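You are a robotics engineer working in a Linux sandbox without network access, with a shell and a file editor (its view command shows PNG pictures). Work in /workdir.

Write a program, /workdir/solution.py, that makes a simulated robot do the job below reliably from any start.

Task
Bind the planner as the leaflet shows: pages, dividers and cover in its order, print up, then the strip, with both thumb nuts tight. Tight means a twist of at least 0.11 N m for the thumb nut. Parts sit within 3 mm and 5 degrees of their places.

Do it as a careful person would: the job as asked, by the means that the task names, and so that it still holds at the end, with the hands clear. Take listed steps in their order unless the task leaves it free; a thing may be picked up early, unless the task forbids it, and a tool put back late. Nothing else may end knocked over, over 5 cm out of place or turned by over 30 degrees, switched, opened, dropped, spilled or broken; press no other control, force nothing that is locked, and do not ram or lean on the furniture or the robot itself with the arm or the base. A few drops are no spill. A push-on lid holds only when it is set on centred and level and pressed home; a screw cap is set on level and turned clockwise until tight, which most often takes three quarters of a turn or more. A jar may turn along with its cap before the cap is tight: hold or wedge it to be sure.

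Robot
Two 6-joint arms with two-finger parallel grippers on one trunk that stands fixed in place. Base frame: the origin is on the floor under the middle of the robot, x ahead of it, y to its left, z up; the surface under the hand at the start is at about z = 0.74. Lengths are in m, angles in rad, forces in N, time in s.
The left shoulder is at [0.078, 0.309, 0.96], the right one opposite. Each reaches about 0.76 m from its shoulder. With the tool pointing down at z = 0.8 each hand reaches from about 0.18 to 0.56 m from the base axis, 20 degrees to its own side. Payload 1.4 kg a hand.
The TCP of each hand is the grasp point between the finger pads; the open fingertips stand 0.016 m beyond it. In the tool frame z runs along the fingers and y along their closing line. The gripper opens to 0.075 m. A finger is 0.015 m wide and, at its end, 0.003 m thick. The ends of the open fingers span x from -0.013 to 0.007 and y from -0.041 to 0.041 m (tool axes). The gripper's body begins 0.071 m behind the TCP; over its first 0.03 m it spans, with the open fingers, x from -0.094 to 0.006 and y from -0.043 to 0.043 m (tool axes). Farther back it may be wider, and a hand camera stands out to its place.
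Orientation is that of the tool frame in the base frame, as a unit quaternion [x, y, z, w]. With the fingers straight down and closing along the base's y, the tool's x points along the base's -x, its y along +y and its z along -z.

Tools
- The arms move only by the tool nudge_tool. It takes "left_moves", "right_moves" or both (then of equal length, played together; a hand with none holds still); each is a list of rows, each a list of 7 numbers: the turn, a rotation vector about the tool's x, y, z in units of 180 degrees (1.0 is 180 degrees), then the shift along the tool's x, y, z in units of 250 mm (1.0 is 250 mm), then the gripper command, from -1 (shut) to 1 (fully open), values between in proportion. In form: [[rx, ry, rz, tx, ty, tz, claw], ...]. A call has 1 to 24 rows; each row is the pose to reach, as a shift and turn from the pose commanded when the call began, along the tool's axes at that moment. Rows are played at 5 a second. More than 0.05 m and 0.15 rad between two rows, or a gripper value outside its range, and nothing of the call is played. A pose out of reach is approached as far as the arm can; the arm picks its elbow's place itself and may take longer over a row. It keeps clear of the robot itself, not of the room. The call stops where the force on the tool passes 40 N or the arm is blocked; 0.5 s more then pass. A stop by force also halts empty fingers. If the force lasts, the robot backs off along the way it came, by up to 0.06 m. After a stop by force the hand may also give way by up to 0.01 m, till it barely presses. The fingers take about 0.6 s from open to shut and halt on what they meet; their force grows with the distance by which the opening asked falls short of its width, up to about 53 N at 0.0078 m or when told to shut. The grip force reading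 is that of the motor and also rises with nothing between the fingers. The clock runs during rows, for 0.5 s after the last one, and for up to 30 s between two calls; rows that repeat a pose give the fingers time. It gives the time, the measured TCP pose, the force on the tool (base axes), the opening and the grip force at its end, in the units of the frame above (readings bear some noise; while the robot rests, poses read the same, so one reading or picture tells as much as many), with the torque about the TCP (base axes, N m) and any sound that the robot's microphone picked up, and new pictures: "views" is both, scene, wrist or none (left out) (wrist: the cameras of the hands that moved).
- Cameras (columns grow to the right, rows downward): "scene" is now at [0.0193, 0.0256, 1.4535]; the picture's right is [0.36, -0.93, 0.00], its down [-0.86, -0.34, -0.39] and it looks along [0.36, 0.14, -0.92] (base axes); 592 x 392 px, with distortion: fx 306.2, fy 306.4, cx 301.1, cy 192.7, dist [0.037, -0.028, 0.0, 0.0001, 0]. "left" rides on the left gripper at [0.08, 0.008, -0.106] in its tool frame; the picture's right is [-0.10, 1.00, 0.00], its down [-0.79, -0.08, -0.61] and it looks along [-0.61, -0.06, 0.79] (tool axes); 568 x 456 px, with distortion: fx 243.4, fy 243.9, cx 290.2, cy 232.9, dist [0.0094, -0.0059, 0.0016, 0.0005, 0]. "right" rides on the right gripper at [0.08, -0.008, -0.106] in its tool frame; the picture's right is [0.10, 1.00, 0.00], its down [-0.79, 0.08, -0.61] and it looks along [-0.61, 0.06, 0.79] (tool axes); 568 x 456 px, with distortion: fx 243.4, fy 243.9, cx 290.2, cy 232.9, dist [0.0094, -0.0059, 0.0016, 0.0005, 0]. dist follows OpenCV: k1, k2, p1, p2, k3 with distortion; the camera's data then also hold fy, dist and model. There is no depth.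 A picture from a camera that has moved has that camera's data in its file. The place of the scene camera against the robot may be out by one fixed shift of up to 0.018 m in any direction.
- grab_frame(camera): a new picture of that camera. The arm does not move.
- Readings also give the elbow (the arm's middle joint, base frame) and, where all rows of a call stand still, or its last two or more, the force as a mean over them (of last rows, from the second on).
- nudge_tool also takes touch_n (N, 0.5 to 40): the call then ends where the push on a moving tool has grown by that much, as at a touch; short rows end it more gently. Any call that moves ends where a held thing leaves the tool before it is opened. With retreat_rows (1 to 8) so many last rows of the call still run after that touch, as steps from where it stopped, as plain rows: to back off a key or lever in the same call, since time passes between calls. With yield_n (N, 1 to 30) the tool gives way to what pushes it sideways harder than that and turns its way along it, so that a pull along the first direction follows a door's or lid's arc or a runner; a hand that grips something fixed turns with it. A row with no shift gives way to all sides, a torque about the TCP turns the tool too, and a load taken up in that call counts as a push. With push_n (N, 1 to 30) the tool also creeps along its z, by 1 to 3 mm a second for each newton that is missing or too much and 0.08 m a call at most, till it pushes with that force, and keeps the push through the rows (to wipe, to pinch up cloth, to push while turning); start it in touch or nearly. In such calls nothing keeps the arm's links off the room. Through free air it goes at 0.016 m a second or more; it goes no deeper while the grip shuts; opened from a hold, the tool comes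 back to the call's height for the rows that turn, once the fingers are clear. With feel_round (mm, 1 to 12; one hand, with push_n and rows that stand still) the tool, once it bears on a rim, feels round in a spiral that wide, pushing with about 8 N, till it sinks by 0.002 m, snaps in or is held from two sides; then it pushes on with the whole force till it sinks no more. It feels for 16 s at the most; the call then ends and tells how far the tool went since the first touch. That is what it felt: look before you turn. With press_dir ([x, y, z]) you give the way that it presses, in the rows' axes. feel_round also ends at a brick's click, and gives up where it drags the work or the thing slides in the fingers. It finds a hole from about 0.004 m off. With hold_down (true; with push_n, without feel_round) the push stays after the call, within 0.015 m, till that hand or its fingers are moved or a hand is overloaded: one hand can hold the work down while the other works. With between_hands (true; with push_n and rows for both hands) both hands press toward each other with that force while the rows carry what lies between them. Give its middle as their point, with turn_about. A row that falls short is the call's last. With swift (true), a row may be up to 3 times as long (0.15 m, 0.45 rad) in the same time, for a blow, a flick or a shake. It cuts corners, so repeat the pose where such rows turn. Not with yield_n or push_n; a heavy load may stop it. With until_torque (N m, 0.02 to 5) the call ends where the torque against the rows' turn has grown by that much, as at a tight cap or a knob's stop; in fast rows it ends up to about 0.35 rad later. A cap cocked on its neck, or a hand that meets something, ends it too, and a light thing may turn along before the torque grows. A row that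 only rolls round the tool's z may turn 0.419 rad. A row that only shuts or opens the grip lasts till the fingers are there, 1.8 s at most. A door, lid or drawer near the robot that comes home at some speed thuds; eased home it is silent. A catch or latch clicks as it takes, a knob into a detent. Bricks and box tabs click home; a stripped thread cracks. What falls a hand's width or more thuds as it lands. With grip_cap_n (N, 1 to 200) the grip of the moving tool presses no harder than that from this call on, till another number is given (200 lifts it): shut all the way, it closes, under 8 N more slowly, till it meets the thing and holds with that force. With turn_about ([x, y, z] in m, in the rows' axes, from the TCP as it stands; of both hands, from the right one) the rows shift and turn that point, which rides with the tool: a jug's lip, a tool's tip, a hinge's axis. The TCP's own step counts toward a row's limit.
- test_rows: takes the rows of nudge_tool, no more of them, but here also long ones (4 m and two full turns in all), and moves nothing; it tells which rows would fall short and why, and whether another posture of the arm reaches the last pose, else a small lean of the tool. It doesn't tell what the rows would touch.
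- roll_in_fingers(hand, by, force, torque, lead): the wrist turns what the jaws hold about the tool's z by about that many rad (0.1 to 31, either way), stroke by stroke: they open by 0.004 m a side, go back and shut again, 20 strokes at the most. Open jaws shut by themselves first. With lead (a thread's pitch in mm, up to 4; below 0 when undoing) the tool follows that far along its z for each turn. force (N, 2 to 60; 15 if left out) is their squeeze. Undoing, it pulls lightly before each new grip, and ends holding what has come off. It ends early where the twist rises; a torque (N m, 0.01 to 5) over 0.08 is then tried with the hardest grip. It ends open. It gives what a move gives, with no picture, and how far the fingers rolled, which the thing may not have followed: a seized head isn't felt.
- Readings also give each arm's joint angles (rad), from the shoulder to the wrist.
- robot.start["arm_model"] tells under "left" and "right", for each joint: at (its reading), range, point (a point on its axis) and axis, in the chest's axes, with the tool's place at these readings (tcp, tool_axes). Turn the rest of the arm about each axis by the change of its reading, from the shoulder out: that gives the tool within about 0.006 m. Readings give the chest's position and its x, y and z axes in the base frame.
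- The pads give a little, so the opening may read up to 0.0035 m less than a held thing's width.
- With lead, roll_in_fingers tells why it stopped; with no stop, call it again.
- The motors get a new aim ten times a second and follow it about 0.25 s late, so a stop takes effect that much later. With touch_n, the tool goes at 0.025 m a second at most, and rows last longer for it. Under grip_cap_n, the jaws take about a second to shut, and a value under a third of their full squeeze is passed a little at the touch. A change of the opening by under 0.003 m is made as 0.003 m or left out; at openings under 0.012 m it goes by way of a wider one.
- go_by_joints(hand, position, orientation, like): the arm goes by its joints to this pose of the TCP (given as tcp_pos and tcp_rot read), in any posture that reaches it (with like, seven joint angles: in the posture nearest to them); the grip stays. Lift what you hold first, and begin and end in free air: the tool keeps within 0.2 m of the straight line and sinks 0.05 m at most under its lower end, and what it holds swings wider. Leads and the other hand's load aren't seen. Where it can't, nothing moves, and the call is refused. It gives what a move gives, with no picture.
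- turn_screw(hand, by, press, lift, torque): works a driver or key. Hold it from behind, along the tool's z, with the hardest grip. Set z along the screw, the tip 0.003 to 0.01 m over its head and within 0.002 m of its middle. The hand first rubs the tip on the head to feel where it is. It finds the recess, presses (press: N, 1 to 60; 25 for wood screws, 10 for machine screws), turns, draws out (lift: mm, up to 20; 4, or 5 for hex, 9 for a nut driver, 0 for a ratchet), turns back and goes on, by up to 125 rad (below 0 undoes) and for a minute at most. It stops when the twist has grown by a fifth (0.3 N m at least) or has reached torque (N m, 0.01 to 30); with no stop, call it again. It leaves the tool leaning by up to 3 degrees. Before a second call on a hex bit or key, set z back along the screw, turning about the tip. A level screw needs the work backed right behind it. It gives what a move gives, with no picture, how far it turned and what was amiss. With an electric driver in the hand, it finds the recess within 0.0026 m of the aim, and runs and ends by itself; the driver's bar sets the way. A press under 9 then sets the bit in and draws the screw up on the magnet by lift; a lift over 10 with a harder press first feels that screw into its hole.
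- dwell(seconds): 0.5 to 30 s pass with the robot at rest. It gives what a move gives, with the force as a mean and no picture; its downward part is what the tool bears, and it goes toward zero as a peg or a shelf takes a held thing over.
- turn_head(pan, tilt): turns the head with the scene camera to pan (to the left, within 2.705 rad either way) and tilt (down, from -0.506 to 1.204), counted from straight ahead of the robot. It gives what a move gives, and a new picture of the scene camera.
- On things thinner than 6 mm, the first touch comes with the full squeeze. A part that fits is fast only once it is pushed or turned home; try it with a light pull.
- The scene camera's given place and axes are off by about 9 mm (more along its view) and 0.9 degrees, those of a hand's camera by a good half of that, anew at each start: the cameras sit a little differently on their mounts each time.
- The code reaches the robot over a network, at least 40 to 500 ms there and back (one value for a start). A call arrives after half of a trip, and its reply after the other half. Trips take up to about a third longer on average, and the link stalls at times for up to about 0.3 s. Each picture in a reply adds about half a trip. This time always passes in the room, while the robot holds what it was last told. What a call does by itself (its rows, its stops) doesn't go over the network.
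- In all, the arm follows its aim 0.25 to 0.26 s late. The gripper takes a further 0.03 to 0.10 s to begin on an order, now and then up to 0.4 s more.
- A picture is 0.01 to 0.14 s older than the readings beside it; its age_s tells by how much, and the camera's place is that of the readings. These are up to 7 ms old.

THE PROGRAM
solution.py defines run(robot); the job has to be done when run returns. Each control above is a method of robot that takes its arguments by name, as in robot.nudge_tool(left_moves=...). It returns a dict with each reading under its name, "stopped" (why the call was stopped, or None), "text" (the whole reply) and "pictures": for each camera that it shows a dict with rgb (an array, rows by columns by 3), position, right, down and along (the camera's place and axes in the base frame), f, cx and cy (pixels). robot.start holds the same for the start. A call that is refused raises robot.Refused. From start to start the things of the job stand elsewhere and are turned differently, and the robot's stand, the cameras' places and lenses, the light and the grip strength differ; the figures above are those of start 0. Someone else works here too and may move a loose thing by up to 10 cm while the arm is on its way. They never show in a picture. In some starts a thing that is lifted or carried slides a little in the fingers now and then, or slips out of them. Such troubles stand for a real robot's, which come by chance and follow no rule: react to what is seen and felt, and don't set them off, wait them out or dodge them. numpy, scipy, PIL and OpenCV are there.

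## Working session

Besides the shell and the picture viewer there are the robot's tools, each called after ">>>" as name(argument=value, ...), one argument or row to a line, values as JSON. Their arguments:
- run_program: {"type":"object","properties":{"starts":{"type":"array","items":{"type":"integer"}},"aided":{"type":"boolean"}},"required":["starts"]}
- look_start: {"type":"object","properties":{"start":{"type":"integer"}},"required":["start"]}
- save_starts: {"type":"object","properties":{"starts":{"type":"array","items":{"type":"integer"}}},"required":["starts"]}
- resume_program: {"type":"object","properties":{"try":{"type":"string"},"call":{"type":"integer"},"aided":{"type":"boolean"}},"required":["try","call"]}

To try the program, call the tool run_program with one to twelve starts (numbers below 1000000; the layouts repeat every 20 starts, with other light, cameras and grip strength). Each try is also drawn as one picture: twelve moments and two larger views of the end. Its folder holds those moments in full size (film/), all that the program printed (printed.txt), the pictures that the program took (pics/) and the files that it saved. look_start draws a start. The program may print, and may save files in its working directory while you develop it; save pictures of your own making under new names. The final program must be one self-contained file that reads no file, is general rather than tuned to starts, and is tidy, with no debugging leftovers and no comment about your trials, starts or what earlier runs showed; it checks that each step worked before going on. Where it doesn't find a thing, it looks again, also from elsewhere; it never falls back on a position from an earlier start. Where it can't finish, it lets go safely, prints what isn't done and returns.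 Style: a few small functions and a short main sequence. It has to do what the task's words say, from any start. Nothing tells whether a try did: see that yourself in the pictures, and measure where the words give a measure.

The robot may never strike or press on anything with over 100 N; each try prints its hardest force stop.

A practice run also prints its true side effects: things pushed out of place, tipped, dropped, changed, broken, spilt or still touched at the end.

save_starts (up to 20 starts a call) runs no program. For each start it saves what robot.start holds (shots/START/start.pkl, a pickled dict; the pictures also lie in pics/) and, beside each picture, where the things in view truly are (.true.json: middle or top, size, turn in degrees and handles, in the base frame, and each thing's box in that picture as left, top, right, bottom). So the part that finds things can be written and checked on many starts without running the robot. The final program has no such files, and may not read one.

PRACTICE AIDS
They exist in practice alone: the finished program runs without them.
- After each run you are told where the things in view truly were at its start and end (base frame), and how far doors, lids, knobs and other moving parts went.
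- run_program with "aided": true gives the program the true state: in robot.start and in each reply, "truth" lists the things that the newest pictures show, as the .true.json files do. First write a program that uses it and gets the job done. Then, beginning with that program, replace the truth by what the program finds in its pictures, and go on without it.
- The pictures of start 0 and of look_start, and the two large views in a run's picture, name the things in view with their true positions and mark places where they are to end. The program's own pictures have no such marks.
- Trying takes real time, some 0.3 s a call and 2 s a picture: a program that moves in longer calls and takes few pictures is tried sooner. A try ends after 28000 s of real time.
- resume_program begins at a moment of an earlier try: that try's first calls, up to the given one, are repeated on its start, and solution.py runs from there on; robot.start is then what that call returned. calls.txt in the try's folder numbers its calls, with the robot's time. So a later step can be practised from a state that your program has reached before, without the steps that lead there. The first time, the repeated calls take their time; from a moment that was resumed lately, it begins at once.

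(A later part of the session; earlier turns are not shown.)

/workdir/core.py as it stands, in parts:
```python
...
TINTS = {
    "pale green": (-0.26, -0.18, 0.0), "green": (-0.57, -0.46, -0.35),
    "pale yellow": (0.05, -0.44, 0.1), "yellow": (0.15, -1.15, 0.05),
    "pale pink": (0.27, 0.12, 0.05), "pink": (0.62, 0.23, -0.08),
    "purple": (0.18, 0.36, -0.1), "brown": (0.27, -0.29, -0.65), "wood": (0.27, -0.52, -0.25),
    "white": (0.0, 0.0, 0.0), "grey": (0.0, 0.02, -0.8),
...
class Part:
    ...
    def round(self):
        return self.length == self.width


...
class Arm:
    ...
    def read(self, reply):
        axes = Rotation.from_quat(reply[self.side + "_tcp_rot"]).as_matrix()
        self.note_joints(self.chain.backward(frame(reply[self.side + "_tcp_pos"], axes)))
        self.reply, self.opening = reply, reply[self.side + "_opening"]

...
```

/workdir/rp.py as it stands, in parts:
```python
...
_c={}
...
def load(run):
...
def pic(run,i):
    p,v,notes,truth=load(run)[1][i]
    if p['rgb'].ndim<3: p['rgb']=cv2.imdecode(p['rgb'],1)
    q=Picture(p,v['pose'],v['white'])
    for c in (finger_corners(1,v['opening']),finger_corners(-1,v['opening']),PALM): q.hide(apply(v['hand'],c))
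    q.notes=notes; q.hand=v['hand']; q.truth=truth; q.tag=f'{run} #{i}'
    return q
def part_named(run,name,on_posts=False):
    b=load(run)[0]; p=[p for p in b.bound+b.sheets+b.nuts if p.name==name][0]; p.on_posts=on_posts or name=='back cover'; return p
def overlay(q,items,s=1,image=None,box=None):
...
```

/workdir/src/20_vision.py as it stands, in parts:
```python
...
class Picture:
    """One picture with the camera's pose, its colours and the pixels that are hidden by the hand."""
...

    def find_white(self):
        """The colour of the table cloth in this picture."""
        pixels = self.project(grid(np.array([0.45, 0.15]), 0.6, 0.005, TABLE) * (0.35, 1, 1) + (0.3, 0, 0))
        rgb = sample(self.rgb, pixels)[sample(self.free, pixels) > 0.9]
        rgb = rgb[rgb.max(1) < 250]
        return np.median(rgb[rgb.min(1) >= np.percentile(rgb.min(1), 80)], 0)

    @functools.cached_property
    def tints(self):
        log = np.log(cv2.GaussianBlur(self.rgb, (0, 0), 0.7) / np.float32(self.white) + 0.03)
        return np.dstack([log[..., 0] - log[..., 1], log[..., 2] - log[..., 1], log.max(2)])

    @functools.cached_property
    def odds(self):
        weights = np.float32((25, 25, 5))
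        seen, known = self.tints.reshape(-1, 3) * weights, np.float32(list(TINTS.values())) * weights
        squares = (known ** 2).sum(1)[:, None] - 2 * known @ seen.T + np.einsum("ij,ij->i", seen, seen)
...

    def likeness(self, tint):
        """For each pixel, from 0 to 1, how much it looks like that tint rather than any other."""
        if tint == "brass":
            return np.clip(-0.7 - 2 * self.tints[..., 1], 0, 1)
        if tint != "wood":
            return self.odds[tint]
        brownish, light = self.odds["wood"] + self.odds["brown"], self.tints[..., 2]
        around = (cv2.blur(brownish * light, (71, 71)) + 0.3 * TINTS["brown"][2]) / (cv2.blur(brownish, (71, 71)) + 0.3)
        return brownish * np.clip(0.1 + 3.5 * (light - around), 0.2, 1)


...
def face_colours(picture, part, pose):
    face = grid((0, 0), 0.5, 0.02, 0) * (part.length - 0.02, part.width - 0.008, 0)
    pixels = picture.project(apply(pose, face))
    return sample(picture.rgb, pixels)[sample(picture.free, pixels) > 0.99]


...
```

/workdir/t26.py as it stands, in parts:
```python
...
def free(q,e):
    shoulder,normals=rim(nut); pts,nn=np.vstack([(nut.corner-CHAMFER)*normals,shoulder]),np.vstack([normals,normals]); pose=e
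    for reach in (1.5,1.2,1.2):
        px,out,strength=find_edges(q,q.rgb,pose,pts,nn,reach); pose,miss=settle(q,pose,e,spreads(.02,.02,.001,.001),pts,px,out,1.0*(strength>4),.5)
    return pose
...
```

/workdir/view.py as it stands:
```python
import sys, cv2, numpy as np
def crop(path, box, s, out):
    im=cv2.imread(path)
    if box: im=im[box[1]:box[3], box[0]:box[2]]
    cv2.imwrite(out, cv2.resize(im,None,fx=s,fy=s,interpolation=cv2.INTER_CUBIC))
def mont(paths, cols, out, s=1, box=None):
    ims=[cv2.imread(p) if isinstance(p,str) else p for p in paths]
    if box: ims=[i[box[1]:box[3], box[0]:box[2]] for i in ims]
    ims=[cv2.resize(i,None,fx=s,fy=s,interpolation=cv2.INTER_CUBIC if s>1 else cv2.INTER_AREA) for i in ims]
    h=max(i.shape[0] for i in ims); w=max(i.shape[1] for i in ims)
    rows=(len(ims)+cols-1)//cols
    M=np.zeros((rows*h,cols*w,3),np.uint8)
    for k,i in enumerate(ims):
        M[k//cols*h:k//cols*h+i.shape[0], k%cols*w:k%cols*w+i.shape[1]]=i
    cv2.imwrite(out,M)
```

```bash
cd /workdir && cp core.py core_old.py && python3 - <<'E'
p='src/20_vision.py'; s=open(p).read()
a=s.index('    @functools.cached_property\n    def tints'); b=s.index('    def likeness')
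s=s[:a]+'''    def tint_of(self, rgb):
        log = np.log(np.float32(rgb / self.white) + 0.03)
        return np.stack([log[..., 0] - log[..., 1], log[..., 2] - log[..., 1], log.max(-1)], -1)

    @functools.cached_property
    def tints(self):
        return self.tint_of(cv2.GaussianBlur(self.rgb, (0, 0), 0.7))

    @functools.cached_property
    def odds(self):
        """For each tint, how likely each pixel is to show it, allowing for colours that are washed out by glare."""
        red, blue, light = np.array(list(TINTS.values())).T
        logs = np.c_[red, 0 * red, blue]
        colours = self.white * (np.exp(logs + (light - logs.max(1))[:, None]) - 0.03)
        weights, distance = np.float32((25, 25, 5)), np.float32(30)
        seen = self.tints.reshape(-1, 3) * weights
        for glare in (0.0, 0.15, 0.3, 0.45, 0.6, 0.75):
            known = self.tint_of(np.minimum(colours * np.exp(glare), 255)) * weights
            squares = (known ** 2).sum(1)[:, None] - 2 * known @ seen.T + np.einsum("ij,ij->i", seen, seen)
            distance = np.minimum(distance, np.sqrt(abs(squares)) + 5 * glare)
        odds = np.exp(-distance)
        return dict(zip(TINTS, (odds / (odds.sum(0) + 1e-5)).reshape(-1, *self.free.shape)))

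'''+s[b:]
open(p,'w').write(s)
E
python3 build.py; cat > t48.py <<'E'
# most overexposed pictures: old and new likeness
from rp import *
import core_old,sys,time,rp
ims=[]
for run in sys.argv[1:]:
    b,P,log=load(run); C=[]
    for i,(p,v,notes,truth) in enumerate(P):
        n=[f for f in notes if f['tag'] in('sight','load','inspect') and f['kw']['name']!='thumb nut']
        if not n: continue
        k=n[0]['kw']; pose=k.get('pose',k.get('hint'))
        if pose is None: continue
        q=pic(run,i); part=part_named(run,k['name']); f=face_colours(q,part,pose)
        if len(f): C.append((np.mean((f>250).sum(1)),i,k['name']))
        p['rgb']=cv2.imencode('.png',p['rgb'])[1]
    C.sort(reverse=True); seen=set()
    print(run,[(round(c,2),i,n) for c,i,n in C[:4]])
    for c,i,n in C:
        if c<.6 or n in seen or len(seen)>1: continue
        seen.add(n); q=pic(run,i); part=part_named(run,n); o=core_old.Picture(P[i][0],q.pose,q.white)
        t=time.time(); new=q.likeness(part.tint); t=time.time()-t
        ims+=[overlay(q,[]),overlay(q,[],image=o.likeness(part.tint)),overlay(q,[],image=new)]
    del rp._c[run]
print(t); mont(ims,6,'v/b.png',.55)
E
rm -f v/b.png; python3 t48.py 037_start24 037_start21 037_start27 037_start39 037_start23 037_start20 037_start36
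```

```text
037_start24 [(np.float64(1.43), 77, 'yellow divider'), (np.float64(1.35), 104, 'yellow divider'), (np.float64(0.98), 86, 'yellow divider'), (np.float64(0.95), 95, 'yellow divider')]
037_start21 [(np.float64(0.3), 64, 'yellow pages'), (np.float64(0.23), 84, 'pink pages'), (np.float64(0.17), 60, 'yellow pages'), (np.float64(0.16), 108, 'front cover')]
037_start27 [(np.float64(1.25), 63, 'yellow pages'), (np.float64(0.61), 87, 'pink pages'), (np.float64(0.56), 79, 'yellow divider'), (np.float64(0.34), 90, 'pink pages')]
037_start39 [(np.float64(1.5), 61, 'yellow pages'), (np.float64(0.9), 109, 'pink divider'), (np.float64(0.62), 96, 'pink pages'), (np.float64(0.42), 40, 'green pages')]
037_start23 [(np.float64(1.11), 63, 'yellow pages'), (np.float64(0.67), 87, 'pink pages'), (np.float64(0.61), 85, 'yellow divider'), (np.float64(0.41), 64, 'yellow pages')]
037_start20 [(np.float64(0.96), 95, 'yellow pages'), (np.float64(0.87), 106, 'pink pages'), (np.float64(0.79), 118, 'pink pages'), (np.float64(0.74), 58, 'green pages')]
037_start36 [(np.float64(0.93), 105, 'pink pages'), (np.float64(0.92), 83, 'yellow pages'), (np.float64(0.84), 94, 'yellow divider'), (np.float64(0.59), 117, 'pink pages')]
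0.16128993034362793
```

View /workdir/v/b.png

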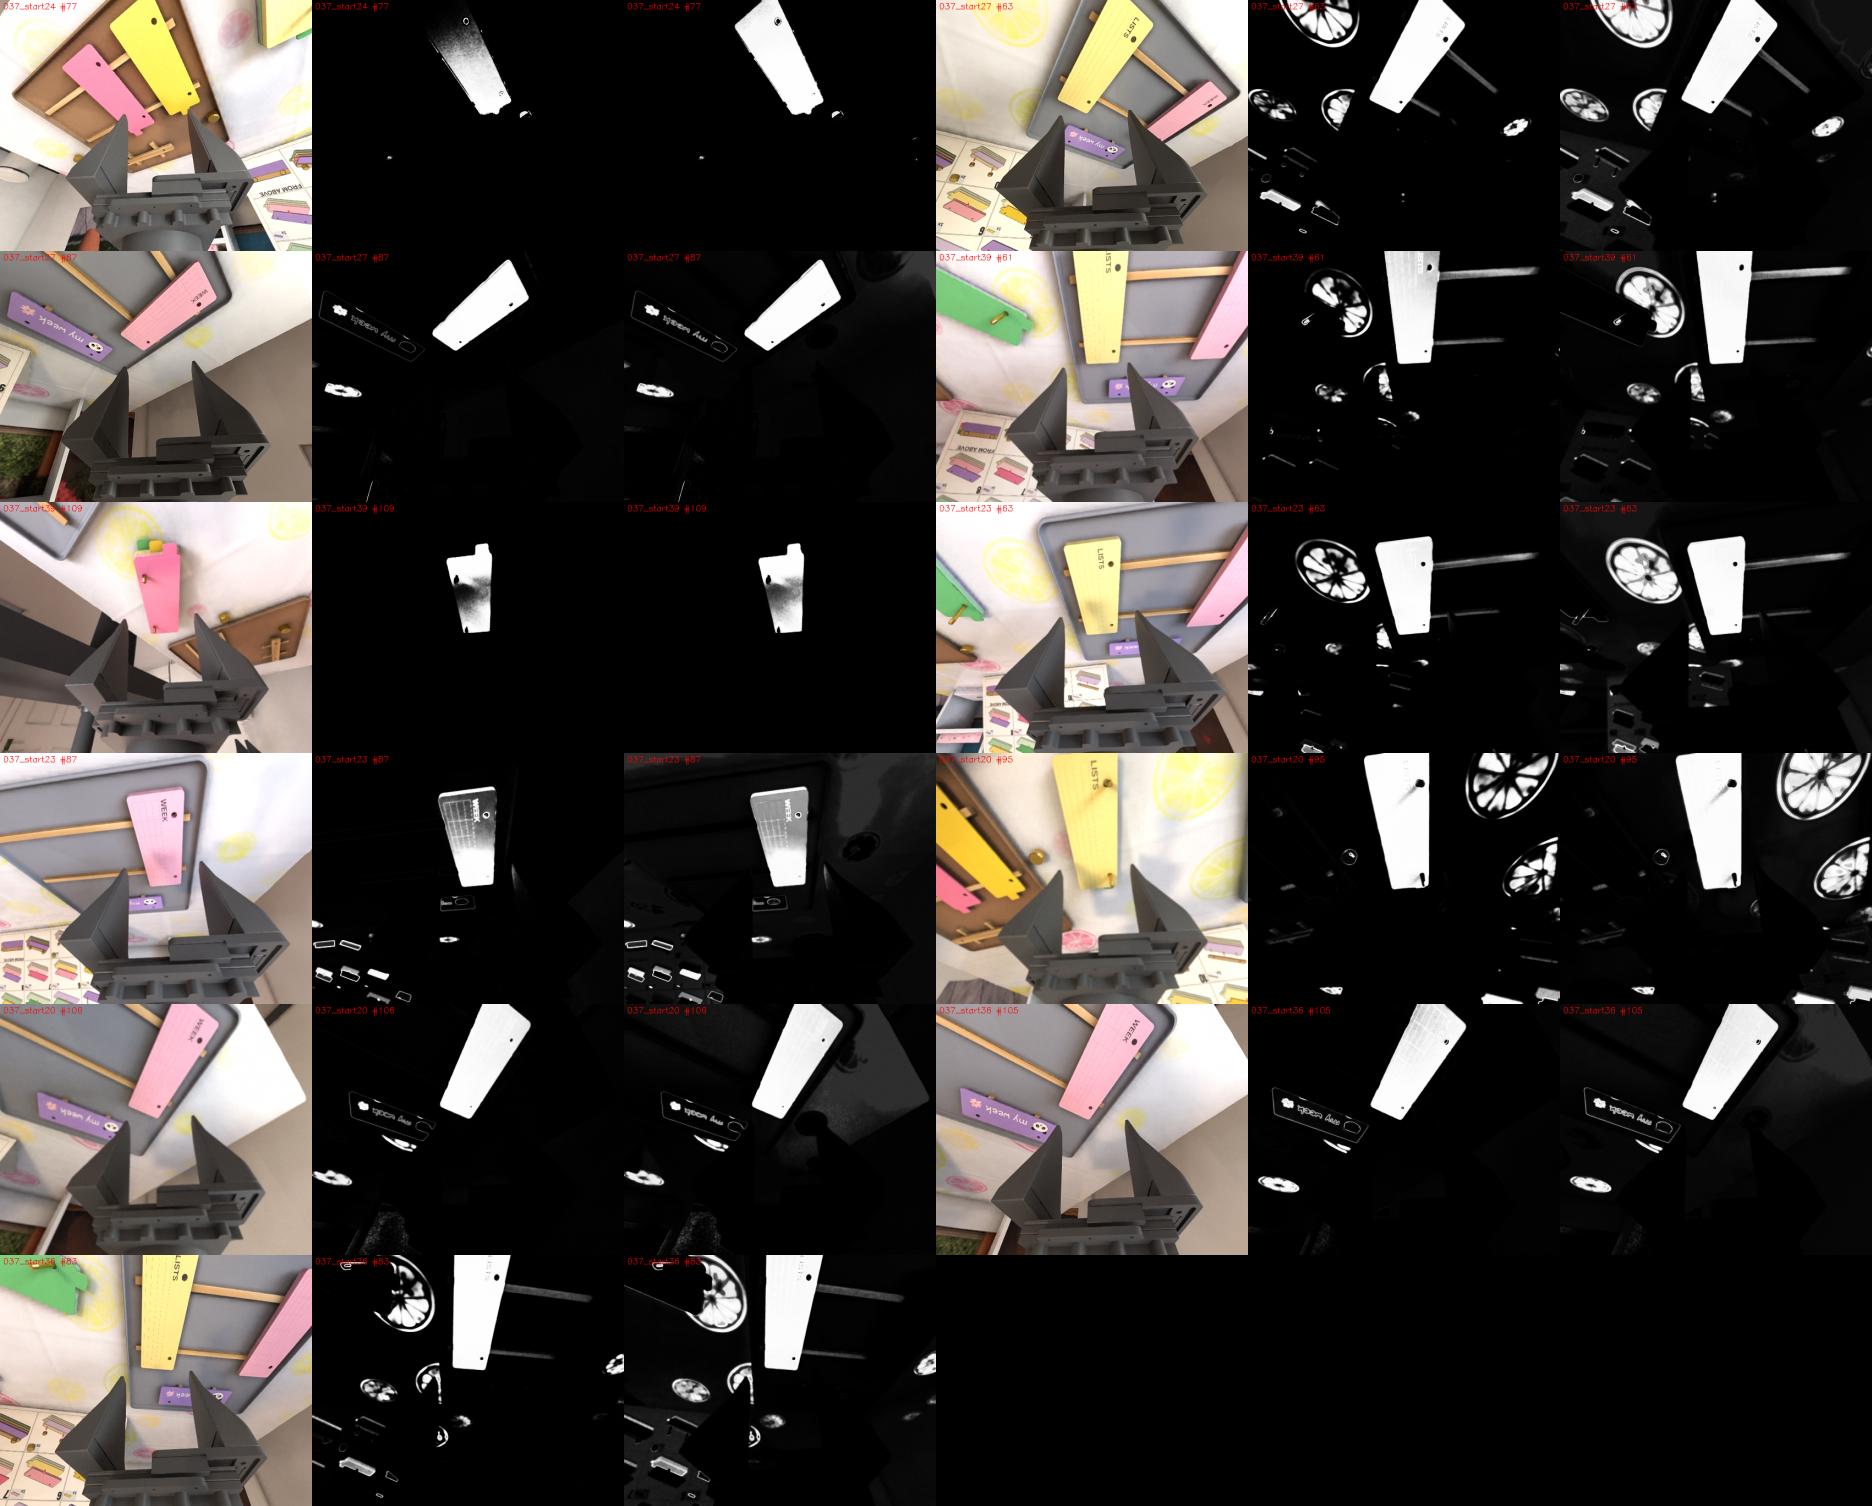

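```bash
cd /workdir && for s in 27 31 32; do python3 tr.py 037_start$s 500 2000 twist | sed 's/stopped=stopped in row/ROW/; s/the torque grew by the amount//; s/(.* hand)://' | cut -c1-150 | tail -3; echo; done
```

```text
961#267 twist angle=1.1 turned=43.2 sunk=2.39 ROW 11   || [0.361, 0.273] z780 rel 264 [0.452, 0.223] z779 rel 209 strip 151
977#271 twist angle=1.5 turned=43.6 sunk=3.67 ROW 10   || [0.361, 0.268] z780 rel 261 [0.44, 0.2] z779 rel 209 strip 139
988#273 twist angle=1.5 turned=44.4 sunk=5.64 ROW 11   || 

1007#272 twist angle=2 turned=43 sunk=-0.938 ROW 6   || [0.366, 0.079] z779 rel 338 [0.288, 0.147] z780 rel 62 strip 139
1025#276 twist angle=1.2 turned=42.9 sunk=2.13 ROW 13   || [0.32, 0.047] z779 rel 338 [0.279, 0.143] z780 rel 58 strip 113
1036#278 twist angle=1.2 turned=43.9 sunk=2.68 ROW 13   || 

853#232 twist angle=2 turned=43.6 sunk=2.81 ROW 7    || [0.335, 0.253] z779 rel 269 [0.272, 0.335] z779 rel 102 strip 128
871#237 twist angle=1.8 turned=42 sunk=2.74 ROW 7    || [0.335, 0.252] z779 rel 250 [0.272, 0.335] z779 rel 102 strip 127
882#239 twist angle=1.8 turned=42.6 sunk=3.82 ROW 8    || 
```

```bash
cd /workdir && cat > t49.py <<'E'
# slips and slides in all logged runs
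import lg,sys,os,numpy as np
for run in sys.argv[1:]:
    try: st,log=lg.load(run,False)
    except Exception: continue
    n=0; g=None; first=False; carries=0
    for e in log:
        if e['call']!='note':
            n+=1; s=e['r'].get('stopped') or ''
            if 'left the tool' in s:
                side='left' if 'left_moves' in e['kw'] else 'right'
                print(run,'LOST',g,'at call',n,s[:22],e['r'][side+'_tcp_pos'],[l for l in e['r']['text'].split('\n') if 'sound' in l])
        elif e['tag']=='gripped': g=(e['kw']['name'],n); first=True; carries+=1
        elif e['tag']=='load':
            sl=e['kw']['slip']*1e3
            if abs(sl[:3]).max()>2.5 or abs(sl[3:]).max()>45: print(run,'slide',g,n,'first' if first else '',np.round(sl,1),'%.2f'%e['kw']['share'])
            first=False
E
python3 t49.py $(ls runs | grep -E "^(037|019|018|017)")
```

```text
018_start14 slide ('green divider', 117) 130  [  0.3   0.1   1.2  -7.6 -53.   -0.8] 0.85
018_start14 slide ('green divider', 117) 149  [  0.1  -0.    1.2   3.6 -54.2  -1.6] 0.80
018_start4 slide ('yellow pages', 173) 178 first [ 0.3 -0.2 -2.3  0.3 75.  -0.2] 0.97
018_start7 slide ('green divider', 143) 148 first [  1.1  -0.1  -1.1 -18.8  83.1 -12.8] 0.90
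018_start7 LOST ('pink divider', 279) at call 280 stopped in row 16 (lef [0.3864, 0.176, 0.8219] []
019_start0 LOST ('green divider', 195) at call 196 stopped in row 11 (rig [0.3208, -0.1452, 0.8256] []
019_start4 slide ('green pages', 112) 115 first [ 0.3  0.2 -2.   6.3 65.   6.7] 0.98
037_start20 slide ('pink divider', 333) 336 first [  1.4  -0.1   5.5 -32.5  10.7  14.4] 0.89
037_start21 slide ('front cover', 293) 296 first [ -1.    0.4   6.7   4.2   7.1 -15.3] 0.90
037_start23 LOST ('front cover', 290) at call 291 stopped in row 4 (left [0.6127, 0.405, 0.8167] []
037_start24 slide ('yellow pages', 172) 191  [ -0.2   0.    1.1  -2.6 -50.7   1.3] 0.96
037_start26 slide ('pink pages', 245) 248 first [ 1.2 -0.2  2.5 17.1 -3.8  2. ] 0.96
037_start29 LOST ('green pages', 100) at call 101 stopped in row 13 (lef [0.3691, 0.2725, 0.8283] []
037_start29 slide ('green pages', 120) 122 first [   0.9    0.6    0.6 -127.1   34.2    1.8] 0.97
037_start29 slide ('pink divider', 294) 297 first [-0.4  0.1 -2.  -0.3 55.7 -3.4] 0.88
037_start31 slide ('front cover', 302) 305 first [-0.5  0.1  2.5 -3.8 -2.6  2.5] 0.96
037_start32 slide ('green divider', 134) 137 first [  1.3  -0.1   3.2 -32.7   6.9   6.1] 0.96
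037_start34 slide ('yellow pages', 167) 186  [ -1.   -0.6   0.8  70.6 -14.1  -0.4] 0.67
037_start36 slide ('green divider', 128) 131 first [  4.6  -0.9  -4.   16.8 -34.9   3.6] 0.65
037_start36 slide ('green divider', 128) 134  [  3.   -0.5  -2.1   2.8 -23.3  -0.1] 0.56
037_start36 slide ('green divider', 128) 144  [ -4.    0.8   6.2  43.4 -24.1  -1.6] 0.58
037_start36 slide ('pink pages', 291) 294 first [ 2.   0.1  2.8  8.  -2.9 11.1] 0.96
037_start36 LOST ('pink divider', 322) at call 323 stopped in row 8 (left [0.3641, -0.0829, 0.8259] []
037_start36 slide ('pink divider', 344) 354  [ -0.1   0.1   1.7 -10.7 -71.5   0.1] 0.84
```

```bash
cd /workdir; wc -l src/*; cat src/10_head.py src/20_vision.py
```

```text
  192 src/10_head.py
  304 src/20_vision.py
  258 src/30_arm.py
  160 src/40_find.py
  117 src/50_plan.py
  230 src/60_handle.py
  143 src/70_nuts.py
   51 src/80_main.py
 1455 total
"""Binds the post-bound planner: threads pages, dividers, cover and strip on the posts and screws the nuts tight.

Poses are 4x4 matrices in the base frame. A part's frame lies in the middle of its top face, x along its
length and y toward its holes. A hand's frame has the tool's axes and lies between the fingertips.
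"""
import functools
import itertools
from dataclasses import dataclass

import cv2
import numpy as np
from scipy.ndimage import gaussian_filter1d
from scipy.optimize import least_squares
from scipy.spatial.transform import Rotation

TABLE = 0.74
TRAY, RAILS = TABLE + 0.004, TABLE + 0.012
FAR_EDGE = 0.66
POST_TOP = TABLE + 0.0475
CLEAR = POST_TOP + 0.018
HOLE_X, HOLE_Y, HOLE_RADIUS = 0.052, 0.018, 0.003
NUT_HEIGHT, NUT_RADIUS, CHAMFER = 0.0135, 0.00968, 0.00155
OPEN, FULL_GRIP = 0.075, 55

# Colours against the white cloth: log(red / green), log(blue / green), log(brightness).
TINTS = {
    "pale green": (-0.26, -0.18, 0.0), "green": (-0.57, -0.46, -0.35),
    "pale yellow": (0.05, -0.44, 0.1), "yellow": (0.15, -1.15, 0.05),
    "pale pink": (0.27, 0.12, 0.05), "pink": (0.62, 0.23, -0.08),
    "purple": (0.18, 0.36, -0.1), "brown": (0.27, -0.29, -0.65), "wood": (0.27, -0.52, -0.25),
    "white": (0.0, 0.0, 0.0), "grey": (0.0, 0.02, -0.8),
}


@dataclass(eq=False)
class Part:
    name: str
    tint: str
    thick: float
    length: float = 0.150
    width: float = 0.056
    corner: float = 0.004
    hole_y: float = HOLE_Y
    post: float = 0.0
    turned: float = 0.0
    printed: bool = False
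    on_posts: bool = False
    tight: bool = False
    pose: np.ndarray = None

    @property
    def round(self):
        return self.length == self.width


PLANNER = Part("planner", "purple", 0.05)


class Trouble(Exception):
    """A step did not work out and may be tried again."""


class Missing(Exception):
    """Something that the job needs is not to be had."""


# ---------------------------------------------------------------- geometry

def turn(vector):
    return cv2.Rodrigues(np.array(vector, float))[0]


def turn_of(matrix):
    return Rotation.from_matrix(matrix[:3, :3]).as_rotvec()


def frame(position=(0, 0, 0), axes=None):
    pose = np.eye(4)
    pose[:3, 3] = position
    if axes is not None:
        pose[:3, :3] = axes
    return pose


def inverse(pose):
    return frame(-pose[:3, :3].T @ pose[:3, 3], pose[:3, :3].T)


def step_of(numbers):
    """The pose given by a shift and a rotation vector."""
    return frame(numbers[:3], turn(numbers[3:6]))


def numbers_of(pose):
    return np.r_[pose[:3, 3], turn_of(pose)]


def apply(pose, points):
    return np.asarray(points) @ pose[:3, :3].T + pose[:3, 3]


def flat(x, y, z, yaw):
    return frame((x, y, z), turn((0, 0, yaw)))


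def yaw_of(pose):
    return np.arctan2(pose[1, 0], pose[0, 0])


def tilt_of(pose):
    return np.arccos(min(1.0, abs(pose[2, 2])))


def levelled(pose, z=None):
    return flat(pose[0, 3], pose[1, 3], pose[2, 3] if z is None else z, yaw_of(pose))


def raised(pose, height):
    return frame((0, 0, height)) @ pose


def apart(a, b):
    return np.linalg.norm(a[:2, 3] - b[:2, 3])


def between(a, b, share):
    swing = turn(share * turn_of(b[:3, :3] @ a[:3, :3].T))
    return frame(a[:3, 3] + share * (b[:3, 3] - a[:3, 3]), swing @ a[:3, :3])


def wrap(angle):
    return (angle + np.pi) % (2 * np.pi) - np.pi


def squared_up(axes):
    return Rotation.from_matrix(np.array(axes, float).T).as_matrix()


HALF_TURN = flat(0, 0, 0, np.pi)
JOINTS = [0, 1, 3, 4, 5, 6]


def same_way_round(pose, other):
    return pose if abs(wrap(yaw_of(pose) - yaw_of(other))) < np.pi / 2 else pose @ HALF_TURN


class Chain:
    """Kinematics of one arm: a turret, three joints in an upright plane, a sideways lean and a roll."""

    def __init__(self, model, chest):
        self.at = np.array(model["at"])[JOINTS]
        self.low, self.high = np.array(model["range"])[JOINTS].T
        self.points = np.array(model["point"])[JOINTS] + chest
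        self.axes = np.array([a / np.linalg.norm(a) for a in np.array(model["axis"])[JOINTS]])
        self.home = frame(np.array(model["tcp"]) + chest, squared_up(model["tool_axes"]))
        p = self.points
        wrist = p[5] + self.axes[5] * ((p[4] - p[5]) @ self.axes[5])
        self.wrist = apply(inverse(self.home), wrist)
        self.links = np.linalg.norm([(p[1] - p[0]) * (1, 1, 0), p[2] - p[1], p[3] - p[2], wrist - p[3]], axis=1)
        self.zero = self.angles(self.home)
        self.signs = np.array([np.sign(self.angles(self.forward(self.at + 0.05 * e)) - self.zero) @ e
                               for e in np.eye(6)])

    def forward(self, joints):
        pose = np.eye(4)
        for point, axis, angle in zip(self.points, self.axes, joints - self.at):
            swing = turn(axis * angle)
            pose = pose @ frame(point - swing @ point, swing)
        return pose @ self.home

    def angles(self, pose):
        offset, upper, fore, last = self.links
        wrist = apply(pose, self.wrist)
        dx, dy = wrist[:2] - self.points[0, :2]
        turret = np.arctan2(dy, dx)
        axes = turn((0, 0, -turret)) @ pose[:3, :3]
        dip = np.arctan2(axes[0, 2], axes[2, 2]) % (2 * np.pi)
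        across = np.array([np.cos(dip), 0, -np.sin(dip)]) @ axes
        out = np.hypot(dx, dy) - offset - last * np.sin(dip)
        up = wrist[2] - self.points[1, 2] - last * np.cos(dip)
        bend = np.arccos(np.clip((out ** 2 + up ** 2 - upper ** 2 - fore ** 2) / (2 * upper * fore), -1, 1))
        shoulder = np.arctan2(out, up) - np.arctan2(fore * np.sin(bend), upper + fore * np.cos(bend))
        lean = np.arcsin(np.clip(axes[1, 2], -1, 1))
        return np.array([turret, shoulder, bend, dip - shoulder - bend, lean, np.arctan2(across[1], across[0])])

    def backward(self, pose):
        return self.at + self.signs * (self.angles(pose) - self.zero)

    def room(self, joints):
        """How far (rad) the nearest joint is from its stop, or the elbow from being nearly straight."""
        bend = self.zero[2] + joints[2] - self.at[2]
        return min((joints - self.low).min(), (self.high - joints).min(), 0.5 * (bend - 0.15))


# ---------------------------------------------------------------- pictures

def camera_pose(shot):
    return frame(shot["position"], squared_up([shot["right"], shot["down"], shot["along"]]))


class Picture:
    """One picture with the camera's pose, its colours and the pixels that are hidden by the hand."""

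    def __init__(self, shot, pose, white=None):
        self.rgb, self.pose = shot["rgb"].astype(np.float32), pose
        self.focal, self.middle = np.array([shot["f"], shot["fy"]]), np.array([shot["cx"], shot["cy"]])
        self.lens = np.array(shot["dist"], float)
        self.free = np.ones(self.rgb.shape[:2], np.float32)
        self.white = white

    def project(self, points):
        p = apply(inverse(self.pose), points)
        depth = np.maximum(p[..., 2], 1e-3)
        x, y = p[..., 0] / depth, p[..., 1] / depth
        k1, k2, p1, p2, k3 = self.lens
        r = np.minimum(x * x + y * y, 2.5)
        gain = 1 + r * (k1 + r * (k2 + r * k3))
        bent = [x * gain + 2 * p1 * x * y + p2 * (r + 2 * x * x), y * gain + p1 * (r + 2 * y * y) + 2 * p2 * x * y]
        return np.stack(bent, -1) * self.focal + self.middle

    def hide(self, corners, margin=3):
        ahead = corners[apply(inverse(self.pose), corners)[:, 2] > 0.01]
        if len(ahead):
            hull = cv2.convexHull(np.clip(self.project(ahead), -3000, 3000).round().astype(np.int32))
            cv2.fillConvexPoly(self.free, hull, 0)
            cv2.polylines(self.free, [hull], True, 0, 2 * margin)

    def find_white(self):
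        """The colour of the table cloth in this picture."""
        pixels = self.project(grid(np.array([0.45, 0.15]), 0.6, 0.005, TABLE) * (0.35, 1, 1) + (0.3, 0, 0))
        rgb = sample(self.rgb, pixels)[sample(self.free, pixels) > 0.9]
        rgb = rgb[rgb.max(1) < 250]
        return np.median(rgb[rgb.min(1) >= np.percentile(rgb.min(1), 80)], 0)

    def tint_of(self, rgb):
        log = np.log(np.float32(rgb / self.white) + 0.03)
        return np.stack([log[..., 0] - log[..., 1], log[..., 2] - log[..., 1], log.max(-1)], -1)

    def tints(self):
        return self.tint_of(cv2.GaussianBlur(self.rgb, (0, 0), 0.7))

    def odds(self):
        """For each tint, how likely each pixel is to show it, allowing for colours that are washed out by glare."""
        red, blue, light = np.array(list(TINTS.values())).T
        logs = np.c_[red, 0 * red, blue]
        colours = self.white * (np.exp(logs + (light - logs.max(1))[:, None]) - 0.03)
        weights, distance = np.float32((25, 25, 5)), np.float32(30)
        seen = self.tints.reshape(-1, 3) * weights
        for glare in (0.0, 0.15, 0.3, 0.45, 0.6, 0.75):
            known = self.tint_of(np.minimum(colours * np.exp(glare), 255)) * weights
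            squares = (known ** 2).sum(1)[:, None] - 2 * known @ seen.T + np.einsum("ij,ij->i", seen, seen)
            distance = np.minimum(distance, np.sqrt(abs(squares)) + 5 * glare)
        odds = np.exp(-distance)
        return dict(zip(TINTS, (odds / (odds.sum(0) + 1e-5)).reshape(-1, *self.free.shape)))

    def likeness(self, tint):
        """For each pixel, from 0 to 1, how much it looks like that tint rather than any other."""
        if tint == "brass":
            return np.clip(-0.7 - 2 * self.tints[..., 1], 0, 1)
        if tint != "wood":
            return self.odds[tint]
        brownish, light = self.odds["wood"] + self.odds["brown"], self.tints[..., 2]
        around = (cv2.blur(brownish * light, (71, 71)) + 0.3 * TINTS["brown"][2]) / (cv2.blur(brownish, (71, 71)) + 0.3)
        return brownish * np.clip(0.1 + 3.5 * (light - around), 0.2, 1)


def sample(image, pixels):
    places = np.clip(pixels, -9, 2000).astype(np.float32).reshape(len(pixels), -1, 2)
    return cv2.remap(image, places, None, cv2.INTER_LINEAR).reshape(pixels.shape[:-1] + image.shape[2:])


def grid(middle, radius, spacing, z):
    ticks = np.arange(-radius, radius, spacing)
    x, y = np.meshgrid(middle[0] + ticks, middle[1] + ticks)
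    return np.dstack([x, y, np.full_like(x, z)])


def beyond(part, pose, points):
    """How far the points lie outside the part's outline; below zero inside it."""
    local = abs(apply(inverse(pose), points)[..., :2]) - (part.length / 2, part.width / 2) + part.corner
    return np.linalg.norm(np.maximum(local, 0), axis=-1) + np.minimum(local.max(-1), 0) - part.corner


@functools.cache
def outline_kernel(part, yaw, spacing):
    """Weights that add up a part's face and take off the band around it."""
    half = int((part.length / 2 + 0.017) / spacing)
    outside = beyond(part, flat(0, 0, 0, yaw), grid((spacing / 2,) * 2, (half + 0.5) * spacing - 1e-6, spacing, 0))
    face, band = outside < 0, (outside > 0.002) & (outside < 0.010)
    return np.float32(face / face.sum() - band / band.sum())


def find_shapes(picture, part, middle, radius, z, count=1):
    """The best places (score, level pose) for the part's outline within a radius; either way round."""
    spacing = 0.0025 if radius < 0.15 or part.width < 0.03 else 0.005
    points = grid(middle, radius + 0.09, spacing, z)
    likeness, pixels = picture.likeness(part.tint), picture.project(points)
    evidence = sample(likeness, pixels)
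    if part.round:
        evidence = np.minimum(evidence, sample(likeness, picture.project(points - (0, 0, 0.8 * part.thick))))
    evidence = (evidence - 0.5) * sample(picture.free, pixels)
    yaws = np.radians(np.arange(0, 180, 180 if part.round else 4))
    scores = np.array([cv2.filter2D(evidence, -1, outline_kernel(part, yaw, spacing), borderType=cv2.BORDER_CONSTANT)
                       for yaw in yaws])
    best, yaws = scores.max(0), yaws[scores.argmax(0)]
    best[(np.linalg.norm(points[..., :2] - middle, axis=2) > radius) | (points[..., 0] > FAR_EDGE)] = -1
    found = []
    for _ in range(count):
        at = np.unravel_index(best.argmax(), best.shape)
        found.append((float(best[at]), flat(*points[at], yaws[at])))
        best[np.linalg.norm(points - points[at], axis=2) < 0.05] = -1
    return found


def rim(part):
    """Points on the edge of the part's top face, and the outward direction at each."""
    if part.round:
        return part.corner * circle(40) - (0, 0, CHAMFER), circle(40)
    x, y = part.length / 2 - part.corner, part.width / 2 - part.corner
    rows = [(u, s * y, 0, s) for s in (1, -1) for u in np.linspace(-x, x, 40)]
    rows += [(s * x, v, s, 0) for s in (1, -1) for v in np.linspace(-y, y, int(part.width / 0.0025))]
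    rows += [(s * x, t * y, s * np.cos(a), t * np.sin(a))
             for s in (1, -1) for t in (1, -1) for a in (0.3, 0.65, 0.95, 1.3)]
    rows = np.array(rows)
    normals = np.c_[rows[:, 2:], np.zeros(len(rows))]
    return np.c_[rows[:, :2], np.zeros(len(rows))] + part.corner * normals, normals


def holes(part):
    return np.zeros((1, 3)) if part.round else np.array([(s * HOLE_X, part.hole_y, 0) for s in (-1, 1)])


def circle(count):
    angles = np.arange(count) * 2 * np.pi / count
    return np.c_[np.cos(angles), np.sin(angles), np.zeros(count)]


def hole_rims(part):
    ring = circle(16)
    return np.vstack([hole + HOLE_RADIUS * ring for hole in holes(part)]), np.vstack([-ring, -ring])


def facing(picture, pose, points, normals):
    return ((apply(inverse(pose), picture.pose[:3, 3]) - points) * normals).sum(1) > 0


def find_edges(picture, image, pose, points, normals, reach):
    """Looks across each edge point for the steepest change nearby; gives its pixel, direction and strength."""
    pixels = picture.project(apply(pose, points))
    tangent = picture.project(apply(pose, points + 1e-3 * np.cross((0, 0, 1), normals))) - pixels
    tangent /= np.linalg.norm(tangent, axis=1)[:, None] + 1e-9
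    out = tangent[:, ::-1] * (1, -1)
    out *= np.sign(((picture.project(apply(pose, points + 1e-3 * normals)) - pixels) * out).sum(1))[:, None]
    ticks = np.arange(-reach - 2, reach + 2.01, 0.25)
    line = pixels[:, None] + ticks[:, None] * out[:, None]
    profile = sum(sample(image, line + k * tangent[:, None]) for k in (-0.7, 0, 0.7)) / 3
    slope = 4 * gaussian_filter1d(profile, 2.0, axis=1, order=1)
    steep = np.linalg.norm(slope, axis=2) if slope.ndim == 3 else np.maximum(-slope, 0)
    steep *= sample(picture.free, line) > 0.99
    peak = (steep >= np.roll(steep, 1, 1)) & (steep > np.roll(steep, -1, 1)) & (abs(ticks) <= reach)
    k = np.clip((steep * peak * np.exp(-(ticks / reach) ** 2)).argmax(1), 1, len(ticks) - 2)
    before, here, after = (steep[np.arange(len(k)), k + d] for d in (-1, 0, 1))
    shift = ticks[k] + 0.25 * np.clip(0.5 * (before - after) / np.minimum(before - 2 * here + after, -1e-6), -1, 1)
    seen = sample(picture.free, pixels) > 0.99
    return pixels + shift[:, None] * out, out, here * (before > 0) * (after > 0) * peak.any(1) * seen


def settle(picture, pose, expected, spread, points, pixels, out, weights, slack):
    """The pose that puts the points on the found edges, held toward the expected pose within the spread."""
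    def misses(p):
        return ((picture.project(apply(p, points)) - pixels) * out).sum(1)

    for _ in range(5):
        miss = misses(pose)
        slopes = np.array([misses(pose @ step_of(1e-5 * e)) - miss for e in np.eye(6)]).T / 1e-5
        trust = weights / (1 + (miss / slack) ** 2) / (0.6 + slack) ** 2
        pull = numbers_of(inverse(pose) @ expected) / np.square(spread)
        normal = slopes.T @ (slopes * trust[:, None]) + np.diag(1 / np.square(spread))
        pose = pose @ step_of(np.linalg.solve(normal, pull - slopes.T @ (trust * miss)))
    return pose, misses(pose)


def spreads(side, height, tilt, yaw):
    return np.array([side, side, height, tilt, tilt, yaw])


def fit_colour(picture, part, expected, spread, reaches, flank):
    """Fits the outline to the patch of the part's colour, which takes in that much of the sides in view."""
    pose, likeness = expected, picture.likeness(part.tint)
    points, normals = rim(part)
    for reach in reaches:
        shape = points - np.outer(facing(picture, pose, points, normals), (0, 0, flank))
        pixels, out, strength = find_edges(picture, likeness, pose, shape, normals, reach)
        pose, _ = settle(picture, pose, expected, spread, shape, pixels, out, 1.0 * (strength > 0.06), reach / 4)
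    return pose


def fit_edges(picture, part, pose, expected, spread):
    """Refines the pose on the top face's edges. Gives it with the share of seen edge points that agree."""
    points, normals = rim(part)
    if not part.on_posts:
        points, normals = (np.vstack(pair) for pair in zip((points, normals), hole_rims(part)))
    for reach in (2.5, 1.5):
        top, foot = (picture.project(apply(pose, points - (0, 0, z))) for z in (0, part.thick))
        pixels, out, _ = find_edges(picture, picture.rgb, pose, points, normals, reach)
        flank = facing(picture, pose, points, normals) * abs(((foot - top) * out).sum(1))
        shape = points - np.outer((flank > 0) & (flank < 2.5), (0, 0, part.thick / 2))
        pixels, out, strength = find_edges(picture, picture.rgb, pose, shape, normals, reach)
        weights = (strength > 4) / (1 + np.minimum(flank, 2))
        pose, miss = settle(picture, pose, expected, spread, shape, pixels, out, weights, 0.35)
    seen = sample(picture.free, top) > 0.99
    return pose, ((abs(miss) < 0.8) & (strength > 4)).sum() / max(seen.sum(), 20)


def fit_nut(picture, nut, expected, reaches):
    """Fits the upright nut to its patch of brass, then to the two edges of its chamfer."""
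    rough = fit_colour(picture, nut, expected, spreads(0.01, 0.0002, 0.001, 0.001), reaches, nut.thick - CHAMFER)
    spread, (shoulder, normals) = spreads(0.01, 0.003 if nut.on_posts else 0.0002, 0.001, 0.001), rim(nut)
    points, normals = np.vstack([(nut.corner - CHAMFER) * normals, shoulder]), np.vstack([normals, normals])
    fits = []
    for pose in [expected, rough] + [frame(CHAMFER * way) @ rough for way in circle(6)]:
        for reach in (1.5, 1.2):
            pixels, out, strength = find_edges(picture, picture.rgb, pose, points, normals, reach)
            pose, miss = settle(picture, pose, expected, spread, points, pixels, out, 1.0 * (strength > 4), 0.5)
        fits.append((np.sqrt(strength) * (strength > 4) * (abs(miss) < 0.8), pose))
    agreement, pose = max(fits, key=lambda fit: fit[0].sum())
    seen = sample(picture.free, picture.project(apply(pose, points))).sum()
    brass = sample(picture.likeness(nut.tint), picture.project(apply(pose, points * (0.5, 0.5, 0)))).mean()
    return pose, min(1.0, 1.5 * brass, 1.2 * np.count_nonzero(agreement) / max(seen, 40))


def fit_part(picture, part, expected, spread, reaches=(20, 12, 6, 3)):
    """The part's pose near the expected one, and the share of its edge that agrees with the picture."""
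    if part.round:
        return fit_nut(picture, part, expected, reaches)
    fits = []
    for flank in (part.thick, 0.0, 0.01):
        start = fit_colour(picture, part, expected, spread, reaches, flank)
        fits.append(fit_edges(picture, part, start, expected, spread))
        if fits[-1][1] > 0.93:
            break
    return max(fits, key=lambda fit: fit[1])


def face_colours(picture, part, pose):
    face = grid((0, 0), 0.5, 0.02, 0) * (part.length - 0.02, part.width - 0.008, 0)
    pixels = picture.project(apply(pose, face))
    return sample(picture.rgb, pixels)[sample(picture.free, pixels) > 0.99]


def shows_print(picture, part, pose):
    """Whether there is white print on the part's face."""
    rgb = face_colours(picture, part, pose)
    rgb = rgb / np.median(rgb, 0)
    return np.mean((rgb[:, 1] > 1.2 * rgb[:, 2]) & (rgb[:, 2] > 0.95)) > 0.04


def hole_marks(picture, part, pose):
    """How clearly the holes, or the posts that stand in them, show where the pose puts them."""
    if part.on_posts:
        spots = np.array([hole + (0, 0, z) for hole in holes(part) for z in np.linspace(0.002, 0.03, 6)])
        brass = np.clip(-0.2 - 2 * picture.tints[..., 1], 0, 1) * picture.free
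        return sample(brass, picture.project(apply(pose, spots))).mean()
    face = np.median(face_colours(picture, part, pose), 0)
    spots = holes(part)[:, None] + np.vstack([0.0008 * circle(8), 0.006 * circle(8)])
    pixels = picture.project(apply(pose, spots))
    odd = np.linalg.norm(sample(picture.rgb, pixels) - face, axis=2) / np.linalg.norm(face)
    return np.mean((odd[:, :8].mean(1) - odd[:, 8:].mean(1)) * sample(picture.free, pixels).min(1))


def box(pose, part, grow=0.0):
    """The corners of the part at that pose."""
    halves = (part.length / 2 + grow, part.width / 2 + grow)
    return apply(pose, [(x * halves[0], y * halves[1], z) for x in (1, -1) for y in (1, -1) for z in (0, -part.thick)])


def finger_corners(side, opening):
    """The corners of one finger in the hand's frame."""
    rows = [(0.006, 0, 0), (0.006, 0.003, 0), (-0.004, 0, 0), (-0.004, 0.003, 0), (-0.05, 0, -0.048),
            (-0.09, 0, -0.08), (0.006, 0, -0.085), (0.006, 0.032, -0.072), (-0.05, 0.032, -0.072)]
    return (np.array(rows) + (0, opening / 2, 0)) * (1, side, 1)


PALM = np.array([(x, y, z) for x in (0.008, -0.094) for y in (0.075, -0.075) for z in (-0.082, -0.125)])


def find_tip(brightest, near):
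    """The pixel of a dark fingertip that points up in the picture."""
    left, top = (near - 24).astype(int)
    patch = cv2.resize(brightest[top:top + 56, left:left + 48], None, fx=4, fy=4, interpolation=cv2.INTER_CUBIC)
    finger, ground = np.percentile(patch[-40:], 15), np.percentile(patch[:100], 50)
    _, labels = cv2.connectedComponents(np.uint8(patch < 0.5 * (finger + ground)))
    rows, columns = np.nonzero(labels == np.bincount(labels[-1][labels[-1] > 0], minlength=2).argmax())
    return (np.array([columns[rows < rows.min() + 5].mean(), rows.min()]) + 0.5) / 4 - 0.5 + (left, top)
```

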